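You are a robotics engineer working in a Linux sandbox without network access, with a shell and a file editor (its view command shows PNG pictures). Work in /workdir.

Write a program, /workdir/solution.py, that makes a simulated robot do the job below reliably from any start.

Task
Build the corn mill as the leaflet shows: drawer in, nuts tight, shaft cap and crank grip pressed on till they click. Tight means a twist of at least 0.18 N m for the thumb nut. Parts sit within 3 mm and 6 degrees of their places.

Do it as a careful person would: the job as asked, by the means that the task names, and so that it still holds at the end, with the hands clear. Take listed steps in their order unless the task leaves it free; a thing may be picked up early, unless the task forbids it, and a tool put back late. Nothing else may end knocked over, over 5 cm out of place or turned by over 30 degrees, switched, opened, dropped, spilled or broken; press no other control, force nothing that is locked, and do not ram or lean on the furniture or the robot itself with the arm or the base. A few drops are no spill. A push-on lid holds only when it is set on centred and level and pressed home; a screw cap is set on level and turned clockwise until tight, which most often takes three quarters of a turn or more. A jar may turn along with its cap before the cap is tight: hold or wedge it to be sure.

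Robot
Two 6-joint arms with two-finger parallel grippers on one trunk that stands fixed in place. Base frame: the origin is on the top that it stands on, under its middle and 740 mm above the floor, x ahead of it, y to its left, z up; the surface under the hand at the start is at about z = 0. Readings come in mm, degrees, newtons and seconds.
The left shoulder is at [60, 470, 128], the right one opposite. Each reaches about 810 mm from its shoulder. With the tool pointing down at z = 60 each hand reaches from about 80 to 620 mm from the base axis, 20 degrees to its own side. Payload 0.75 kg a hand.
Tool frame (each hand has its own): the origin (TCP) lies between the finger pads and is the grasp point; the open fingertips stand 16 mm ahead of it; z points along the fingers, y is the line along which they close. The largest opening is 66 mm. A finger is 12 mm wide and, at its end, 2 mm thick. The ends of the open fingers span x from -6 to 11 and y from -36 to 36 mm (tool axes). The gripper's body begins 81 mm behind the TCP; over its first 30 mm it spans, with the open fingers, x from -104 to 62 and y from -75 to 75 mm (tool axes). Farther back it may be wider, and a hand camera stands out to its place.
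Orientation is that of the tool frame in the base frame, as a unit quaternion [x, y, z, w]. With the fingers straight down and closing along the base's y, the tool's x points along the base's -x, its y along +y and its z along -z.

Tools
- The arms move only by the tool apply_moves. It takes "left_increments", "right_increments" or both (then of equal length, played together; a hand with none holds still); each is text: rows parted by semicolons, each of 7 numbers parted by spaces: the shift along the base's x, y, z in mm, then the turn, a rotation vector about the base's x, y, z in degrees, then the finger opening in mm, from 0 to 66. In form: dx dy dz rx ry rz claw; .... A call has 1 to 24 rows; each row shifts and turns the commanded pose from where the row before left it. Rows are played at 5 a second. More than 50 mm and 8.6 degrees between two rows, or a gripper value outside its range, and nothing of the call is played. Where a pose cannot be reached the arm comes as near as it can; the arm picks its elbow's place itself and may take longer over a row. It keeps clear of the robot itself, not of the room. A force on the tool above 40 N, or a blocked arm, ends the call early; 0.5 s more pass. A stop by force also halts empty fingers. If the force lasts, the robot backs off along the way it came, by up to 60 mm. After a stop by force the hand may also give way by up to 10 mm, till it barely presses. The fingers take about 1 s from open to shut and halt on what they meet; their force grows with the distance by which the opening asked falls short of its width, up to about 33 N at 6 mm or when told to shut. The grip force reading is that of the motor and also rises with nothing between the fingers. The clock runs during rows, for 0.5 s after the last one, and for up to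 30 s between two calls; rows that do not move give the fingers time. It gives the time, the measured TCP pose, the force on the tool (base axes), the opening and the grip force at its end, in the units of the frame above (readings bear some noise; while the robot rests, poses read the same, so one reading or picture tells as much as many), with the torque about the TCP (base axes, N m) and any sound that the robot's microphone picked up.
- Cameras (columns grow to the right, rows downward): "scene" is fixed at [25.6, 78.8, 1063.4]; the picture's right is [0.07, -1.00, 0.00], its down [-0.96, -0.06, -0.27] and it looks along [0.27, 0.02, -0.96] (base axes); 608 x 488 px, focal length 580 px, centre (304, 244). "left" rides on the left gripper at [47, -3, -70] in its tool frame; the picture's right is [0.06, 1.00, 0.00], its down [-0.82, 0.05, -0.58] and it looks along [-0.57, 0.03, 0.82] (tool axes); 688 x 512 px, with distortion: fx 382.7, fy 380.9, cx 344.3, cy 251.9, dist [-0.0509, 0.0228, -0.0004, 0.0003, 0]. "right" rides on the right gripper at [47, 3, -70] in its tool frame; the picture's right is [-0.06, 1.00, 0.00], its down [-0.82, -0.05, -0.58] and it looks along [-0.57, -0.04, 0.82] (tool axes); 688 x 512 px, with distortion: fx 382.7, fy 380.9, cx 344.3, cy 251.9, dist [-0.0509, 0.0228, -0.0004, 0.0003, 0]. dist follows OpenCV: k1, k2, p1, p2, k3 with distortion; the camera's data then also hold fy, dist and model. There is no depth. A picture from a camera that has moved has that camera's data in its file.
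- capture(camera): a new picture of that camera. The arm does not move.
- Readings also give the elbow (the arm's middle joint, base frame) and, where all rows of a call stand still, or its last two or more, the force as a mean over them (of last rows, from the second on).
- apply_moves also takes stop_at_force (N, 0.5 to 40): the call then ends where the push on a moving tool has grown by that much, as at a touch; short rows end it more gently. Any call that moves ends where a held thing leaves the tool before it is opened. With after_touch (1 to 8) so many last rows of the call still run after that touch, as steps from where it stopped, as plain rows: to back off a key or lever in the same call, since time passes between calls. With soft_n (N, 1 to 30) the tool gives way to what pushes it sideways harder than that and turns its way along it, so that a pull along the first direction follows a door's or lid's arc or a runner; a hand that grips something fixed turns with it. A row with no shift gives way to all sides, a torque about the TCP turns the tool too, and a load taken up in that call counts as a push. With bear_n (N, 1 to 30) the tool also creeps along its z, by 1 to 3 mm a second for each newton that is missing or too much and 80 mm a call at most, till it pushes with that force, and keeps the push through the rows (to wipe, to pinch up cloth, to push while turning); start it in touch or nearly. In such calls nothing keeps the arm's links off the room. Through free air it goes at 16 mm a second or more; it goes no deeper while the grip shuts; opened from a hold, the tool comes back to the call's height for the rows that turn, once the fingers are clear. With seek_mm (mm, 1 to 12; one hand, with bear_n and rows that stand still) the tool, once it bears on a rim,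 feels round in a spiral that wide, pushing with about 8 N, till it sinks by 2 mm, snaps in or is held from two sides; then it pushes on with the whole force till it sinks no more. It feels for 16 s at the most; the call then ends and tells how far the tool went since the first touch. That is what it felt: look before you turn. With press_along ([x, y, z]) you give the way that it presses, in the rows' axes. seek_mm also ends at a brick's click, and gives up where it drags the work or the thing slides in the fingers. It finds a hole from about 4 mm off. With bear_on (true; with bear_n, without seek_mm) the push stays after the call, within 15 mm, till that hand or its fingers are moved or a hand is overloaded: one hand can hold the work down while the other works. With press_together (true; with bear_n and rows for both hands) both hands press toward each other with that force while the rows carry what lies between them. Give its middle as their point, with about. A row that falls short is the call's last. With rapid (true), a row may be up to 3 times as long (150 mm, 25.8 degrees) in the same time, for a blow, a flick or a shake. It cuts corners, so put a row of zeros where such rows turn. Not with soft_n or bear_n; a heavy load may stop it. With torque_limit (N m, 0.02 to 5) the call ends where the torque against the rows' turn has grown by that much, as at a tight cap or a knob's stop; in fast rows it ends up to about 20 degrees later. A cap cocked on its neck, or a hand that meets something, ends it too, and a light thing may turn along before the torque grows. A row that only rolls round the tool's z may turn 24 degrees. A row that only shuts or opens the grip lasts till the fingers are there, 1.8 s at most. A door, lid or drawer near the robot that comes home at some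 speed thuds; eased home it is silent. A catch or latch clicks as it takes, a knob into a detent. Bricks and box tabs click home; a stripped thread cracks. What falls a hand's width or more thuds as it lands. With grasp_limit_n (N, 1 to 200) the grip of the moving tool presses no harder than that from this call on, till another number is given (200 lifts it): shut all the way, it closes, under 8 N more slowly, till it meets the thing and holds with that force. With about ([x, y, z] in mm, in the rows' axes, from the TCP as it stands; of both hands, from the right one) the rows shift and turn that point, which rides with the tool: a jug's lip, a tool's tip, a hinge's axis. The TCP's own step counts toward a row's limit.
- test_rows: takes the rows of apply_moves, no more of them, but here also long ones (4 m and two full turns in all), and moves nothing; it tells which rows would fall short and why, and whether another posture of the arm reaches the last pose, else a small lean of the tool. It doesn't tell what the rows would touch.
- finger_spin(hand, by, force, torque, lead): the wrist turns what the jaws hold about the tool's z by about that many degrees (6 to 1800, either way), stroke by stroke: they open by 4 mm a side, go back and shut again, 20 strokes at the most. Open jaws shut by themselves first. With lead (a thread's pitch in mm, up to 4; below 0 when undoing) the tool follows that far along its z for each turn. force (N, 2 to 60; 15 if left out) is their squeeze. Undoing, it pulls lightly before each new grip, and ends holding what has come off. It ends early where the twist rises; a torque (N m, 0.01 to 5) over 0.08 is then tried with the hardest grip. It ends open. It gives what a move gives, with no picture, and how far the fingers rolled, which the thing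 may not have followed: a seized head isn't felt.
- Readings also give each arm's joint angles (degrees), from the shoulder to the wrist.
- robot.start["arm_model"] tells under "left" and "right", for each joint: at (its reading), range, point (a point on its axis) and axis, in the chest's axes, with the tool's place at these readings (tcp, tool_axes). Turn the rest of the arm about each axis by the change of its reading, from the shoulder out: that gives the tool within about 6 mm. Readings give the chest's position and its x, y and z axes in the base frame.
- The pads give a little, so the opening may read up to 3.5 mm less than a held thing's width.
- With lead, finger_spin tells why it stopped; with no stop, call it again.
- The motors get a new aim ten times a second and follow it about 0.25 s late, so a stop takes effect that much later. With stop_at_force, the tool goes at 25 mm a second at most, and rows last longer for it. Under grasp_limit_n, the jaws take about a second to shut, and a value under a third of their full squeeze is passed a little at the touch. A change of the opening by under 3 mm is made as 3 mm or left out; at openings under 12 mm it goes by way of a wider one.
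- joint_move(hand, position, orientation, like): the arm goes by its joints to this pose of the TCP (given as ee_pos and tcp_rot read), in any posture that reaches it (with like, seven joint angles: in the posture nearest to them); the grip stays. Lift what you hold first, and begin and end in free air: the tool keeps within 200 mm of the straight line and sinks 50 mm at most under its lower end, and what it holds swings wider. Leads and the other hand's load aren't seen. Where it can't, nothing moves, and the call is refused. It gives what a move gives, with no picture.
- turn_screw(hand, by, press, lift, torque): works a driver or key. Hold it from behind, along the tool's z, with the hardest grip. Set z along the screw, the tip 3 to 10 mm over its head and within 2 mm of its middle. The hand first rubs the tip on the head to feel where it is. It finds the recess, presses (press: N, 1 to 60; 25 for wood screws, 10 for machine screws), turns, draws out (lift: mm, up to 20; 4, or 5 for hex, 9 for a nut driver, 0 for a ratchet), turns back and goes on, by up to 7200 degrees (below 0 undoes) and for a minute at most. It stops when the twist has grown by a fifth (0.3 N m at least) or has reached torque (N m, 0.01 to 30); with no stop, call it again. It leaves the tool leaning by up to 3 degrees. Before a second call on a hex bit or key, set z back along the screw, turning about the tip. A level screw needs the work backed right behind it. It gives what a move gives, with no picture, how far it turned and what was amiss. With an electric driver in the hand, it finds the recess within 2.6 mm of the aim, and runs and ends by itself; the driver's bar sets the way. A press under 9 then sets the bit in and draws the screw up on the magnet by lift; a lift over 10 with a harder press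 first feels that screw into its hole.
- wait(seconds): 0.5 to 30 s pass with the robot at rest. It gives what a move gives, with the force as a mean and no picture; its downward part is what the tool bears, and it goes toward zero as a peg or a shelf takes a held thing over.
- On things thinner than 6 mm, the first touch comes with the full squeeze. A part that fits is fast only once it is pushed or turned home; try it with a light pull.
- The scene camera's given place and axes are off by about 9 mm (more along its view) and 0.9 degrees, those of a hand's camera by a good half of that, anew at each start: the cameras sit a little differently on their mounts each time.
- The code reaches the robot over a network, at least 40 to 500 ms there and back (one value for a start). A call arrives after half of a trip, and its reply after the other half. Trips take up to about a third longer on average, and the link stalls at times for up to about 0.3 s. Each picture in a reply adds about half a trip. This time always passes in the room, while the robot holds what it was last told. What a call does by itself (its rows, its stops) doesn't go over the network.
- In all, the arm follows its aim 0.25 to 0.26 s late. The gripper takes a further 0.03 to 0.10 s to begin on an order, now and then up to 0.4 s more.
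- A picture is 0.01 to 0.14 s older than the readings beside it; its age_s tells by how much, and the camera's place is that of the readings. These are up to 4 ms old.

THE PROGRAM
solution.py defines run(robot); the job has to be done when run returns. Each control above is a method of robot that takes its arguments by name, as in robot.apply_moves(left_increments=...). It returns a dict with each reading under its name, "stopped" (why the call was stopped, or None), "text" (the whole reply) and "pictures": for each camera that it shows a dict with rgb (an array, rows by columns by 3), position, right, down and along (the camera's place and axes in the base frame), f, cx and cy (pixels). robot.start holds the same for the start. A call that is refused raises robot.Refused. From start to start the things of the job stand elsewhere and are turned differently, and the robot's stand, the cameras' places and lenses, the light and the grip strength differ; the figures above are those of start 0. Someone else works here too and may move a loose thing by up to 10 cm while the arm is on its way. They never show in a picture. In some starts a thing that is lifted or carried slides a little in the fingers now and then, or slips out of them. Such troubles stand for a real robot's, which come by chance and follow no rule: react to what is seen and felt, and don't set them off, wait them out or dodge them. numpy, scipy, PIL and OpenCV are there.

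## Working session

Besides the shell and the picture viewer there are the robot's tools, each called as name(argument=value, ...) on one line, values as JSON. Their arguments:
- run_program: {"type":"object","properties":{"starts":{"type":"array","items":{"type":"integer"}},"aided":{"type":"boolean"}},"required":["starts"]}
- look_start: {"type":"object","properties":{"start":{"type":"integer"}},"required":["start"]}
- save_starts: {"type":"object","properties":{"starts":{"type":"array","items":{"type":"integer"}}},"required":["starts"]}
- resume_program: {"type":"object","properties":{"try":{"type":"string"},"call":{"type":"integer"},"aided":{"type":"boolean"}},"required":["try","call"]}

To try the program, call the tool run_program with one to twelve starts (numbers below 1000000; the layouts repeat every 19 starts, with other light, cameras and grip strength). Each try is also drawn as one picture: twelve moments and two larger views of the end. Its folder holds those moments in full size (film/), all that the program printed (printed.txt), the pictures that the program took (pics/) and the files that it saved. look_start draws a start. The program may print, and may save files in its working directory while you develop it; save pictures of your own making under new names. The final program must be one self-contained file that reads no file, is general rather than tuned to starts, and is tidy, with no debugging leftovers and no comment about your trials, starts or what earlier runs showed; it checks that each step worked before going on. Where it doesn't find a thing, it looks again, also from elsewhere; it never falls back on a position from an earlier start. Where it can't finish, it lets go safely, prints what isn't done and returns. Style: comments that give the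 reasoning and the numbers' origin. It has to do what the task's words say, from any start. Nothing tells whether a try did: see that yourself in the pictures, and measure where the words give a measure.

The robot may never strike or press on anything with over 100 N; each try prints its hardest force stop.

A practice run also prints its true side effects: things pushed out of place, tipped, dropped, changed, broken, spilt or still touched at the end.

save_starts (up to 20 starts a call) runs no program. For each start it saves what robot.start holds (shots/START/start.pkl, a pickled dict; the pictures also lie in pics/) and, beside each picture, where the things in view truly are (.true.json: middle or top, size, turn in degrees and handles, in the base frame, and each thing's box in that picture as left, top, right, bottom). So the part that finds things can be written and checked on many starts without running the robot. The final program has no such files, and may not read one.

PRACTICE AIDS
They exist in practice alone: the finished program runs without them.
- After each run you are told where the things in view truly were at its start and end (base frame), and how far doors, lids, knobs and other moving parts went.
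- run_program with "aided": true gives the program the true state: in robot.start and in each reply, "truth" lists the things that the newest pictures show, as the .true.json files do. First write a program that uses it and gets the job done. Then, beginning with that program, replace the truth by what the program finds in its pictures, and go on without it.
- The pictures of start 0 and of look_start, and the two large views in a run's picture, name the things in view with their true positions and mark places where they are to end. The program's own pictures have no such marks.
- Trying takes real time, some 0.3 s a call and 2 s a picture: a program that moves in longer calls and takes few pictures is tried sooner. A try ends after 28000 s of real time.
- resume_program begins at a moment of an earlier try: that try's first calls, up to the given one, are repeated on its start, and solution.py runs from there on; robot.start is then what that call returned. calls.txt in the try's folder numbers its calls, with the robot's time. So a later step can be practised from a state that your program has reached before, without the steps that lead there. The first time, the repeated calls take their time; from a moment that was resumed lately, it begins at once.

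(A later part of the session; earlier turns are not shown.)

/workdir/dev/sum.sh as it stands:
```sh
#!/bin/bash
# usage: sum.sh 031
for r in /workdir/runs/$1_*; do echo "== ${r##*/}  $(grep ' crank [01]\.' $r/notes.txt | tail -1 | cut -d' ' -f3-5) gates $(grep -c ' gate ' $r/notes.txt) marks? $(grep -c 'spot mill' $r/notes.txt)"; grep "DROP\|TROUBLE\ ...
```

run_program(starts=[99,88,89,90,91,92,93])

```text
start 99: the program ran to its end; ended at 1965 s after 1213 calls; force stops 0; side effects: none; picture: runs/040_start99/film.png
truly, at the start (base frame, mm): mill body middle [433.0, -10.0, 92.0], turned 102.0 degrees; meal drawer middle [430.0, 330.0, 29.0], turned -90.0 degrees; burr spring middle [266.0, -236.0, 11.0], turned -88.0 degrees; burr shaft middle [476.0, -228.0, 67.0], turned -88.0 degrees; ring burr middle [479.0, -290.0, 24.0], turned -88.0 degrees; hopper middle [154.0, 320.0, 32.0], turned 138.0 degrees; brass pillar middle [349.0, -168.0, 43.0], turned -88.0 degrees; brass pillar middle [409.0, -166.0, 43.0], turned -88.0 degrees; mill bridge middle [420.0, 220.0, 10.0], turned -90.0 degrees; shaft collar middle [474.0, -163.0, 15.0], turned -88.0 degrees; crank middle [371.0, -298.0, 16.0], turned -88.0 degrees; thumb nut middle [331.0, -234.0, 12.0], turned -88.0 degrees; thumb nut middle [396.0, -231.0, 12.0], turned -88.0 degrees; crank grip middle [274.0, -171.0, 23.0], turned -88.0 degrees; shaft cap middle [275.0, 230.0, 13.0], turned -90.0 degrees; mill burr tray middle [376.0, -232.0, 10.0], turned -88.0 degrees
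truly, at the end (base frame, mm): mill body middle [114.0, 142.0, 92.0], turned 177.0 degrees; meal drawer middle [113.0, 163.0, 38.0], turned 177.0 degrees; burr shaft middle [113.0, 146.0, 153.0], turned -62.0 degrees; ring burr middle [114.0, 146.0, 96.0], turned -33.0 degrees; hopper middle [114.0, 146.0, 118.0], turned -136.0 degrees; brass pillar middle [172.0, 142.0, 115.0], turned 154.0 degrees; brass pillar middle [55.0, 149.0, 115.0], turned -14.0 degrees; mill bridge middle [113.0, 145.0, 160.0], turned -93.0 degrees; shaft collar middle [113.0, 146.0, 177.0], turned -73.0 degrees; crank middle [80.0, 166.0, 199.0], turned -122.0 degrees; thumb nut middle [172.0, 142.0, 174.0], turned 141.0 degrees; thumb nut middle [56.0, 148.0, 174.0], turned -10.0 degrees; crank grip middle [45.0, 188.0, 211.0], turned -62.0 degrees; shaft cap middle [112.0, 147.0, 215.0], turned -122.0 degrees; mill drawer tray middle [370.0, 290.0, 6.0], turned -90.0 degrees; mill burr tray middle [376.0, -232.0, 10.0], turned -88.0 degrees
done

start 88: the program ran to its end; ended at 1832 s after 1114 calls; force stops 0; side effects: none; picture: runs/040_start88/film.png
truly, at the start (base frame, mm): mill body middle [368.0, 143.0, 92.0], turned 175.0 degrees; meal drawer middle [429.0, 430.0, 29.0], turned -90.0 degrees; burr spring middle [265.0, -145.0, 11.0], turned -86.0 degrees; burr shaft middle [475.0, -131.0, 67.0], turned -86.0 degrees; ring burr middle [479.0, -193.0, 24.0], turned -86.0 degrees; hopper middle [285.0, 435.0, 36.0], turned -90.0 degrees; brass pillar middle [346.0, -74.0, 43.0], turned -86.0 degrees; brass pillar middle [405.0, -70.0, 43.0], turned -86.0 degrees; mill bridge middle [420.0, 320.0, 10.0], turned -90.0 degrees; shaft collar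 middle [470.0, -66.0, 15.0], turned -86.0 degrees; crank middle [372.0, -204.0, 16.0], turned -86.0 degrees; thumb nut middle [330.0, -141.0, 12.0], turned -86.0 degrees; thumb nut middle [395.0, -136.0, 12.0], turned -86.0 degrees; crank grip middle [271.0, -79.0, 23.0], turned -86.0 degrees; shaft cap middle [275.0, 330.0, 13.0], turned -90.0 degrees; mill burr tray middle [375.0, -138.0, 10.0], turned -86.0 degrees
truly, at the end (base frame, mm): mill body middle [227.0, 158.0, 92.0], turned 176.0 degrees; meal drawer middle [230.0, 178.0, 38.0], turned 176.0 degrees; burr shaft middle [226.0, 161.0, 153.0], turned -4.0 degrees; hopper middle [227.0, 162.0, 118.0], turned 27.0 degrees; brass pillar middle [284.0, 157.0, 115.0], turned -175.0 degrees; brass pillar middle [169.0, 166.0, 115.0], turned 27.0 degrees; mill bridge middle [226.0, 162.0, 160.0], turned -95.0 degrees; shaft collar middle [226.0, 161.0, 177.0], turned 43.0 degrees; crank middle [194.0, 183.0, 199.0], turned -124.0 degrees; thumb nut middle [285.0, 156.0, 174.0], turned 164.0 degrees; thumb nut middle [169.0, 165.0, 174.0], turned 17.0 degrees; crank grip middle [160.0, 205.0, 211.0], turned -3.0 degrees; shaft cap middle [225.0, 162.0, 215.0], turned -121.0 degrees; mill drawer tray middle [370.0, 390.0, 6.0], turned -90.0 degrees; dishcloth middle [323.0, -470.0, 18.0], its own corners [[313.0, -383.0, 3.0], [255.0, -506.0, 1.0], [365.0, -566.0, 1.0], [408.0, -356.0, 1.0]], 29% lying open; mill burr tray middle [375.0, -138.0, 10.0], turned -86.0 degrees
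done

start 89: the program ran to its end; ended at 1860 s after 1132 calls; force stops 0; side effects: none; picture: runs/040_start89/film.png
truly, at the start (base frame, mm): mill body middle [402.0, 126.0, 92.0], turned -34.0 degrees; meal drawer middle [429.0, 430.0, 29.0], turned -90.0 degrees; burr spring middle [258.0, -134.0, 11.0], turned -92.0 degrees; burr shaft middle [468.0, -141.0, 67.0], turned -92.0 degrees; ring burr middle [466.0, -203.0, 24.0], turned -92.0 degrees; hopper middle [269.0, 438.0, 36.0], turned 12.0 degrees; brass pillar middle [345.0, -72.0, 43.0], turned -92.0 degrees; brass pillar middle [405.0, -74.0, 43.0], turned -92.0 degrees; mill bridge middle [420.0, 320.0, 10.0], turned -90.0 degrees; shaft collar middle [470.0, -76.0, 15.0], turned -92.0 degrees; crank middle [359.0, -204.0, 16.0], turned -92.0 degrees; thumb nut middle [323.0, -136.0, 12.0], turned -92.0 degrees; thumb nut middle [388.0, -139.0, 12.0], turned -92.0 degrees; crank grip middle [270.0, -70.0, 23.0], turned -92.0 degrees; shaft cap middle [275.0, 330.0, 13.0], turned -90.0 degrees; mill burr tray middle [368.0, -138.0, 10.0], turned -92.0 degrees
truly, at the end (base frame, mm): mill body middle [283.0, 143.0, 92.0], turned -57.0 degrees; meal drawer middle [265.0, 132.0, 38.0], turned -58.0 degrees; burr shaft middle [280.0, 141.0, 153.0], turned 4.0 degrees; ring burr middle [280.0, 143.0, 96.0], turned 2.0 degrees; hopper middle [280.0, 143.0, 118.0], turned -149.0 degrees; brass pillar middle [312.0, 93.0, 115.0], turned 132.0 degrees; brass pillar middle [249.0, 191.0, 115.0], turned -36.0 degrees; mill bridge middle [280.0, 142.0, 160.0], turned -147.0 degrees; shaft collar middle [280.0, 142.0, 177.0], turned -12.0 degrees; crank middle [283.0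, 103.0, 199.0], turned 4.0 degrees; thumb nut middle [249.0, 190.0, 174.0], turned -31.0 degrees; thumb nut middle [312.0, 93.0, 174.0], turned 72.0 degrees; crank grip middle [285.0, 62.0, 212.0], turned 108.0 degrees; shaft cap middle [280.0, 141.0, 215.0], turned -115.0 degrees; dishcloth middle [322.0, -471.0, 18.0], its own corners [[313.0, -383.0, 3.0], [255.0, -506.0, 1.0], [365.0, -566.0, 1.0], [408.0, -357.0, 1.0]], 29% lying open; mill drawer tray middle [370.0, 390.0, 6.0], turned -90.0 degrees
done

start 90: the program ran to its end; ended at 2218 s after 1234 calls; force stops 0; side effects: none; picture: runs/040_start90/film.png
truly, at the start (base frame, mm): mill body middle [435.0, 102.0, 92.0], turned 2.0 degrees; meal drawer middle [429.0, 430.0, 29.0], turned -90.0 degrees; burr spring middle [259.0, -118.0, 11.0], turned -91.0 degrees; burr shaft middle [469.0, -122.0, 67.0], turned -91.0 degrees; ring burr middle [468.0, -184.0, 24.0], turned -91.0 degrees; hopper middle [263.0, 455.0, 36.0], turned 50.0 degrees; brass pillar middle [345.0, -55.0, 43.0], turned -91.0 degrees; brass pillar middle [405.0, -56.0, 43.0], turned -91.0 degrees; mill bridge middle [420.0, 320.0, 10.0], turned -90.0 degrees; shaft collar middle [470.0, -57.0, 15.0], turned -91.0 degrees; crank middle [361.0, -186.0, 16.0], turned -91.0 degrees; thumb nut middle [324.0, -119.0, 12.0], turned -91.0 degrees; thumb nut middle [389.0, -120.0, 12.0], turned -91.0 degrees; crank grip middle [270.0, -54.0, 23.0], turned -91.0 degrees; shaft cap middle [275.0, 330.0, 13.0], turned -90.0 degrees; mill burr tray middle [369.0, -120.0, 10.0], turned -91.0 degrees
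truly, at the end (base frame, mm): mill body middle [181.0, 184.0, 92.0], turned -12.0 degrees; meal drawer middle [178.0, 162.0, 38.0], turned -12.0 degrees; burr shaft middle [181.0, 180.0, 153.0], turned -14.0 degrees; hopper middle [181.0, 181.0, 118.0], turned 157.0 degrees; brass pillar middle [123.0, 193.0, 115.0], turned 11.0 degrees; brass pillar middle [238.0, 169.0, 115.0], turned -171.0 degrees; mill bridge middle [181.0, 181.0, 160.0], turned -102.0 degrees; shaft collar middle [182.0, 180.0, 177.0], turned 33.0 degrees; crank middle [209.0, 154.0, 199.0], turned 46.0 degrees; thumb nut middle [123.0, 192.0, 174.0], turned 10.0 degrees; thumb nut middle [237.0, 169.0, 174.0], turned -166.0 degrees; crank grip middle [239.0, 125.0, 211.0], turned 141.0 degrees; shaft cap middle [182.0, 180.0, 215.0], turned -134.0 degrees; dishcloth middle [322.0, -471.0, 18.0], its own corners [[313.0, -383.0, 3.0], [255.0, -506.0, 1.0], [365.0, -566.0, 1.0], [408.0, -357.0, 1.0]], 29% lying open; mill drawer tray middle [370.0, 390.0, 6.0], turned -90.0 degrees; mill burr tray middle [369.0, -121.0, 10.0], turned -91.0 degrees
done

start 91: the program ran to its end; ended at 1964 s after 1088 calls; force stops 0; side effects: none; picture: runs/040_start91/film.png
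truly, at the start (base frame, mm): mill body middle [351.0, 164.0, 92.0], turned 18.0 degrees; meal drawer middle [429.0, 430.0, 29.0], turned -90.0 degrees; burr spring middle [265.0, -137.0, 11.0], turned -88.0 degrees; burr shaft middle [475.0, -131.0, 67.0], turned -88.0 degrees; ring burr middle [477.0, -193.0, 24.0], turned -88.0 degrees; hopper middle [256.0, 432.0, 36.0], turned -64.0 degrees; brass pillar middle [348.0, -69.0, 43.0], turned -88.0 degrees; brass pillar middle [408.0, -68.0, 43.0], turned -88.0 degrees; mill bridge middle [420.0, 320.0, 10.0], turned -90.0 degrees; shaft collar middle [473.0, -66.0, 15.0], turned -88.0 degrees; crank middle [369.0, -200.0, 16.0], turned -88.0 degrees; thumb nut middle [330.0, -135.0, 12.0], turned -88.0 degrees; thumb nut middle [395.0, -133.0, 12.0], turned -88.0 degrees; crank grip middle [273.0, -72.0, 23.0], turned -88.0 degrees; shaft cap middle [275.0, 330.0, 13.0], turned -90.0 degrees; mill burr tray middle [375.0, -134.0, 10.0], turned -88.0 degrees
truly, at the end (base frame, mm): mill body middle [186.0, 191.0, 92.0], turned -1.0 degrees; meal drawer middle [184.0, 170.0, 38.0], turned -1.0 degrees; burr shaft middle [186.0, 188.0, 153.0], turned -2.0 degrees; ring burr middle [186.0, 189.0, 96.0], turned 19.0 degrees; hopper middle [186.0, 189.0, 118.0], turned 29.0 degrees; brass pillar middle [128.0, 190.0, 115.0], turned 10.0 degrees; brass pillar middle [244.0, 187.0, 115.0], turned -157.0 degrees; mill bridge middle [186.0, 188.0, 160.0], turned -91.0 degrees; shaft collar middle [186.0, 188.0, 177.0], turned -28.0 degrees; crank middle [219.0, 168.0, 199.0], turned 58.0 degrees; thumb nut middle [128.0, 190.0, 174.0], turned -9.0 degrees; thumb nut middle [244.0, 187.0, 174.0], turned -150.0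 degrees; crank grip middle [254.0, 146.0, 212.0], turned -177.0 degrees; shaft cap middle [187.0, 187.0, 215.0], turned -121.0 degrees; mill drawer tray middle [370.0, 390.0, 6.0], turned -90.0 degrees; dishcloth middle [322.0, -471.0, 18.0], its own corners [[313.0, -383.0, 3.0], [255.0, -506.0, 1.0], [365.0, -566.0, 1.0], [408.0, -357.0, 1.0]], 29% lying open
done

start 92: the program ran to its end; ended at 1829 s after 1248 calls; force stops 0; side effects: none; picture: runs/040_start92/film.png
truly, at the start (base frame, mm): mill body middle [356.0, 119.0, 92.0], turned 108.0 degrees; meal drawer middle [425.0, 442.0, 29.0], turned -90.0 degrees; burr spring middle [265.0, -133.0, 11.0], turned -87.0 degrees; burr shaft middle [474.0, -121.0, 67.0], turned -87.0 degrees; ring burr middle [478.0, -183.0, 24.0], turned -87.0 degrees; hopper middle [281.0, 447.0, 36.0], turned -90.0 degrees; brass pillar middle [346.0, -63.0, 43.0], turned -87.0 degrees; brass pillar middle [406.0, -60.0, 43.0], turned -87.0 degrees; mill bridge middle [416.0, 332.0, 10.0], turned -90.0 degrees; shaft collar middle [471.0, -56.0, 15.0], turned -87.0 degrees; crank middle [371.0, -193.0, 16.0], turned -87.0 degrees; thumb nut middle [330.0, -129.0, 12.0], turned -87.0 degrees; thumb nut middle [395.0, -126.0, 12.0], turned -87.0 degrees; crank grip middle [271.0, -68.0, 23.0], turned -87.0 degrees; mill burr tray middle [375.0, -127.0, 10.0], turned -87.0 degrees; mill drawer tray middle [366.0, 402.0, 6.0], turned -90.0 degrees
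truly, at the end (base frame, mm): mill body middle [237.0, 146.0, 92.0], turned 179.0 degrees; meal drawer middle [237.0, 168.0, 38.0], turned 179.0 degrees; burr shaft middle [236.0, 150.0, 153.0], turned -60.0 degrees; ring burr middle [236.0, 149.0, 96.0], turned 19.0 degrees; hopper middle [236.0, 149.0, 118.0], turned 44.0 degrees; brass pillar middle [295.0, 147.0, 115.0], turned -158.0 degrees; brass pillar middle [179.0, 150.0, 115.0], turned 50.0 degrees; mill bridge middle [236.0, 149.0, 160.0], turned -91.0 degrees; shaft collar middle [236.0, 150.0, 177.0], turned -14.0 degrees; crank middle [203.0, 169.0, 199.0], turned -120.0 degrees; thumb nut middle [295.0, 148.0, 174.0], turned -148.0 degrees; thumb nut middle [179.0, 150.0, 174.0], turned 32.0 degrees; crank grip middle [167.0, 190.0, 211.0], turned 3.0 degrees; shaft cap middle [235.0, 151.0, 215.0], turned -118.0 degrees; mill drawer tray middle [366.0, 402.0, 6.0], turned -90.0 degrees; dishcloth middle [323.0, -470.0, 18.0], its own corners [[313.0, -383.0, 3.0], [255.0, -506.0, 1.0], [365.0, -566.0, 1.0], [408.0, -356.0, 1.0]], 29% lying open
done

start 93: the program ran to its end; ended at 1977 s after 1294 calls; force stops 17, the hardest at 40 N; side effects: none; picture: runs/040_start93/film.png
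truly, at the start (base frame, mm): mill body middle [358.0, -14.0, 92.0], turned -98.0 degrees; meal drawer middle [379.0, 330.0, 29.0], turned -90.0 degrees; burr shaft middle [422.0, -247.0, 67.0], turned -90.0 degrees; ring burr middle [422.0, -309.0, 24.0], turned -90.0 degrees; hopper middle [232.0, 366.0, 36.0], turned -105.0 degrees; brass pillar middle [357.0, -182.0, 43.0], turned -90.0 degrees; mill bridge middle [370.0, 220.0, 10.0], turned -90.0 degrees; shaft collar middle [422.0, -182.0, 15.0], turned -90.0 degrees; crank middle [314.0, -312.0, 16.0], turned -90.0 degrees; thumb nut middle [277.0, -246.0, 12.0], turned -90.0 degrees; thumb nut middle [342.0, -247.0, 12.0], turned -90.0 degrees; crank grip middle [222.0, -181.0, 23.0], turned -90.0 degrees; shaft cap middle [225.0, 230.0, 13.0], turned -90.0 degrees; mill burr tray middle [322.0, -246.0, 10.0], turned -90.0 degrees; corn mill leaflet middle [577.0, 310.0, 133.0], turned -90.0 degrees; mill drawer tray middle [320.0, 290.0, 6.0], turned -90.0 degrees
truly, at the end (base frame, mm): mill body middle [126.0, 104.0, 92.0], turned -115.0 degrees; meal drawer middle [107.0, 112.0, 38.0], turned -115.0 degrees; hopper middle [123.0, 105.0, 118.0], turned -54.0 degrees; brass pillar middle [148.0, 158.0, 115.0], turned -137.0 degrees; brass pillar middle [98.0, 53.0, 115.0], turned 44.0 degrees; mill bridge middle [124.0, 105.0, 160.0], turned 154.0 degrees; shaft collar middle [123.0, 105.0, 177.0], turned -114.0 degrees; crank middle [91.0, 83.0, 199.0], turned -55.0 degrees; thumb nut middle [99.0, 53.0, 174.0], turned 41.0 degrees; crank grip middle [57.0, 60.0, 211.0], turned 3.0 degrees; shaft cap middle [122.0, 105.0, 215.0], turned -127.0 degrees; mill drawer tray middle [320.0, 292.0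, 6.0], turned -90.0 degrees; mill burr tray middle [320.0, -249.0, 10.0], turned -90.0 degrees; dishcloth middle [272.0, -571.0, 18.0], its own corners [[263.0, -483.0, 3.0], [205.0, -606.0, 1.0], [315.0, -666.0, 1.0], [358.0, -457.0, 1.0]], 29% lying open; corn mill leaflet middle [577.0, 310.0, 133.0], turned -90.0 degrees
done
```

```bash
cd /workdir; dev/sum.sh 040 | cut -c1-110; grep -h " route " runs/040_*/notes.txt | awk '{print int($3), $5,$6}' | sed 's/\[.*//' | sort -n | uniq -c | tr '\n' ';'; echo; grep -E "slide|stand|turned|pull|STEP [123] " runs/040_start93/notes.txt | cut -c1-100 | head -48
```

```text
== 040_start88  0.64 31 -29.91 gates 17 marks? 2
== 040_start89  0.66 47 -30.16 gates 19 marks? 3
906 TROUBLE the collar is no longer where it was
== 040_start90  0.69 49 -31.09 gates 21 marks? 2
126 TROUBLE the drawer slipped out of the left hand
323 TROUBLE the ring burr slipped out of the right hand
== 040_start91  0.80 56 -29.90 gates 16 marks? 3
106 TROUBLE the drawer is no longer where it was
== 040_start92  0.54 28 -30.90 gates 19 marks? 2
== 040_start93  0.65 45 -30.99 gates 16 marks? 2
== 040_start99  0.70 40 -30.48 gates 19 marks? 2
456 TROUBLE the pillar slipped out of the right hand

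45 ## STEP 1 put the drawer in
45 stand [362.4 -13.9] [290.4 74.1]
49 slide 0 [-72.0 87.9 0.0] [14.1 8.1 4.1 2.1]
56 pull True 113.46 -0.20 [0.0 0.0 11.2] [-15.2 23.7 -3.0] 7.80
58 pull True 111.65 -0.36 [0.0 0.0 15.0] [-14.8 24.7 -1.4] 7.80
60 pull True 109.79 -0.37 [0.0 0.0 18.0] [-13.9 24.9 -2.0] 7.80
62 pull True 107.60 -0.09 [0.0 0.0 18.0] [-15.5 25.1 -2.6] 7.80
64 pull True 106.17 -0.12 [0.0 0.0 18.0] [-13.8 22.8 -3.7] 7.80
66 pull True 104.92 0.33 [0.0 0.0 18.0] [-14.1 23.4 -3.7] 7.80
68 pull True 104.73 0.36 [0.0 0.0 18.0] [-13.5 21.6 -3.1] 7.80
70 pull True 102.19 0.74 [0.0 0.0 18.0] [-13.0 21.8 -3.7] 7.80
72 pull True 102.08 0.79 [0.0 0.0 18.0] [-14.0 21.7 -8.7] 7.80
74 pull True 97.05 2.06 [0.0 0.0 18.0] [-13.4 20.6 -8.5] 7.80
76 pull True 96.44 2.10 [0.0 0.0 18.0] [-13.2 21.0 -9.1] 7.80
78 pull True 94.69 2.74 [0.0 0.0 18.0] [-12.7 21.6 -6.9] 7.80
80 pull True 89.04 3.95 [0.0 0.0 18.0] [-13.6 22.7 -6.7] 7.80
82 pull True 86.83 3.95 [0.0 0.0 18.0] [-13.5 20.3 -5.8] 7.80
84 pull True 84.07 4.19 [0.0 0.0 18.0] [-12.6 19.6 -6.6] 7.80
86 pull True 81.01 4.30 [0.0 0.0 18.0] [-11.5 17.4 -5.9] 7.80
88 pull True 77.34 5.95 [0.0 0.0 18.0] [-13.0 19.9 -5.7] 7.80
90 pull False 66.38 6.25 [-4.3 2.3 18.0] [20.3 -30.9 -6.6] 7.80
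91 pull False 53.95 6.76 [-7.2 2.4 18.0] [19.6 -27.7 -8.2] 7.80
92 pull False 37.06 6.70 [-9.0 1.2 18.0] [18.8 -24.8 -9.7] 7.80
93 pull False 17.44 6.83 [-10.0 -0.1 18.0] [17.7 -24.3 -10.1] 7.80
101 turned -5.00
101 stand [291.6 76.2] [235.6 52.2] [139.6 92.2]
103 slide 0 [-56.1 -24.2 0.0] [0.0 0.0 0.0 0.0]
110 pull False 60.86 -0.81 [-8.0 -6.4 6.1] [5.7 0.8 -15.8] 7.80
111 pull False 59.65 -0.40 [-16.0 -13.2 6.2] [6.8 6.8 -10.7] 7.80
112 pull False 58.96 -0.33 [-24.0 -20.2 9.1] [1.9 21.5 -3.7] 7.80
113 pull False 58.99 -0.33 [-30.8 -23.0 11.2] [3.3 22.2 -5.7] 7.80
114 pull False 51.17 -0.38 [-26.8 -19.9 8.8] [3.9 9.9 -17.1] 7.80
115 pull False 23.12 -0.16 [-20.3 -14.0 9.2] [4.9 1.6 -10.1] 7.80
123 turned 5.00
123 stand [227.7 43.9] [299.7 75.9]
125 slide 0 [72.4 31.6 0.0] [0.1 0.1 0.1 0.1]
132 pull False 78.79 -0.94 [8.0 3.4 6.5] [-3.0 -10.4 -14.7] 7.80
133 pull False 80.14 -0.24 [16.0 6.4 6.6] [-7.6 -6.4 -10.8] 7.80
134 pull False 79.94 -0.12 [24.0 9.6 7.6] [-9.1 -9.4 -8.6] 7.80
135 pull False 79.32 -0.11 [29.6 10.7 8.6] [-10.1 -2.5 -8.3] 7.80
136 pull False 68.65 2.62 [34.4 11.2 11.4] [-19.6 14.9 -4.0] 7.80
137 pull False 56.34 3.17 [35.7 11.7 13.1] [-19.5 14.9 -6.9] 7.80
138 pull False 38.62 3.76 [36.6 14.0 14.8] [-18.1 8.8 -6.7] 7.80
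139 pull False 21.51 3.86 [28.6 10.7 12.8] [-7.3 0.7 -16.1] 7.80
147 turned -20.00
147 stand [311.0 83.0] [247.0 59.0] [119.0 107.0]
149 slide 0 [-63.4 -24.1 -0.0] [0.1 0.1 0.1 0.1]
156 pull False 68.04 -0.52 [-8.0 -4.8 9.4] [20.4 -22.8 -7.6] 7.80
```

```bash
cd /workdir && ls && ls runs | tail -20 && wc -l src/* && cat solution.py | head -20
```

```text
dev
pics
runs
shots
solution.py
src
start0
038_start17
038_start23
038_start4
038_start61
038_start80
039_start81
039_start82
039_start83
039_start84
039_start85
039_start86
039_start87
039_start99
040_start88
040_start89
040_start90
040_start91
040_start92
040_start93
040_start99
     8 src/00_head.txt
    88 src/10_geom.py
   160 src/20_solids.py
   237 src/30_view.py
   116 src/40_parts.py
   218 src/50_arm.py
   113 src/55_room.py
   109 src/60_survey.py
   137 src/70_bench.py
   188 src/72_look.py
   343 src/75_find.py
   330 src/78_hands.py
   163 src/79_stand.py
   479 src/80_job.py
    15 src/90_run.py
  2704 total
import sys,os; sys.path.insert(0,'/workdir/dev')
from devsol import *
def run(robot):
    run_dev(robot)
```

View /workdir/runs/040_start93/film.png

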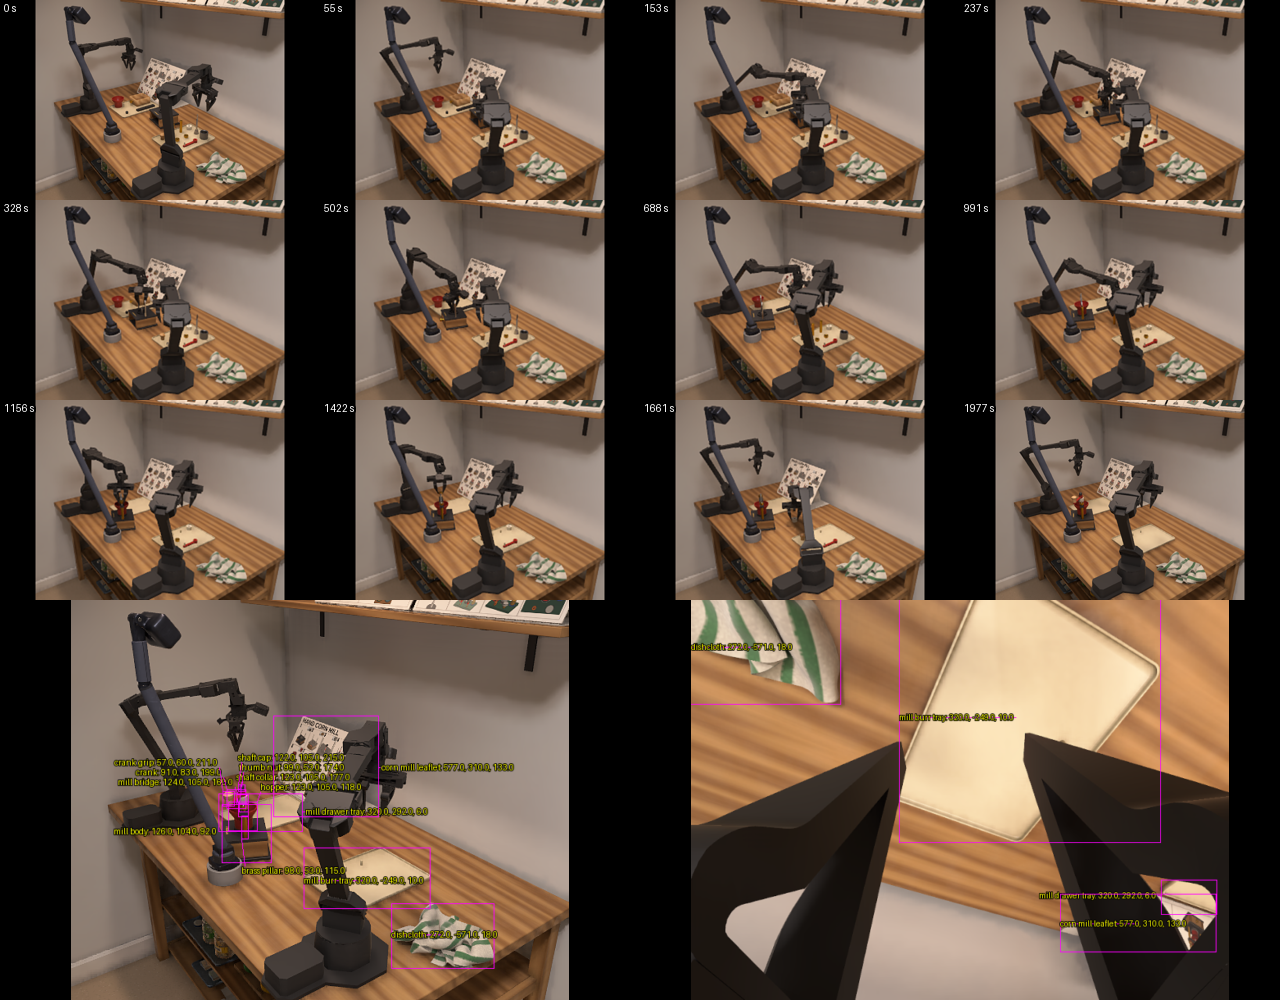

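```bash
cd /workdir && ls runs/040_start93/pics | tail -12; tail -30 runs/040_start93/notes.txt; cat runs/040_start93/printed.txt | tail -5
```

```text
938_right.json
938_right.png
948_right.json
948_right.png
962_left.json
962_left.png
974_left.json
974_left.png
989_left.json
989_left.png
995_left.json
995_left.png
1203 press 9 [0.6 -0.2 0.2] [2.1 -3.1 21.4] 1
1206 == STATE 14 press the shaft cap on 1206 t 1846.40
1206 ## STEP 15 press the crank grip on
1210 sight crank grip 0.81 70 [-1.0 -3.0 -0.1 0.0 -0.0 -0.0] 0.99
1223 held crank grip 0.97 72 28.10 [-0.3 -0.2 -0.0 0.1 -0.2 0.0]
1229 put -0.02 [5.8 9.1 14.0]
1236 mill 0.91 101 [0.2 -0.5 -0.5 -0.1 0.0 0.1]
1236 crank 0.51 51 -34.49 [65.6 -44.9 213.9]
1239 sight crank grip 0.66 56 [-1.4 -0.8 -0.0 -0.0 -0.0 -0.0] 0.96
1249 mill 0.93 150 [0.2 -0.3 0.1 -0.1 0.1 0.0]
1249 held crank grip 0.81 65 28.50 [0.3 0.0 0.1 0.1 -0.2 -0.0]
1256 over [-0.1 -0.0 -0.1 -0.1 0.0 0.1]
1263 gate 213.88 [0.0 0.0] -1.61 [0.1 -15.4 6.4]
1265 seat -0.01 [0.0 0.0] [-0.2 -0.4 1.5]
1266 press 3 [0.7 -1.4 -2.0] [0.3 -4.9 5.4] 1
1267 press 6 [0.5 -1.4 -3.0] [-0.1 -2.4 5.9] 1
1268 press 9 [0.4 -1.3 -4.0] [-0.1 -10.3 4.0] 1
1269 press 12 [0.2 -1.7 -5.5] [0.1 -5.4 11.4] 1
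1270 press 15 [-0.6 -2.1 -7.2] [-0.1 -6.6 14.2] 2
1273 == STATE 15 press the crank grip on 1273 t 1938.20
1273 ## STEP 16 turn the crank to its place
1276 mill 0.92 95 [-0.0 -0.5 -0.6 -0.1 0.0 0.1]
1276 crank 0.71 49 -33.79 [66.7 -44.7 211.1]
1290 mill 0.91 95 [0.0 -0.6 -0.3 -0.1 0.0 0.1]
1290 crank 0.65 45 -30.99 [68.6 -41.2 211.5]
1290 == STATE 16 turn the crank to its place 1290 t None
1290 ## STEP 17 see that the drawer has stayed in
1293 mill 0.82 175 [0.5 0.3 0.1 -0.1 -0.1 0.0]
1293 drawer gap -0.50 0.58 0.88
1293 == STATE 17 see that the drawer has stayed in 1293 t None
done
```

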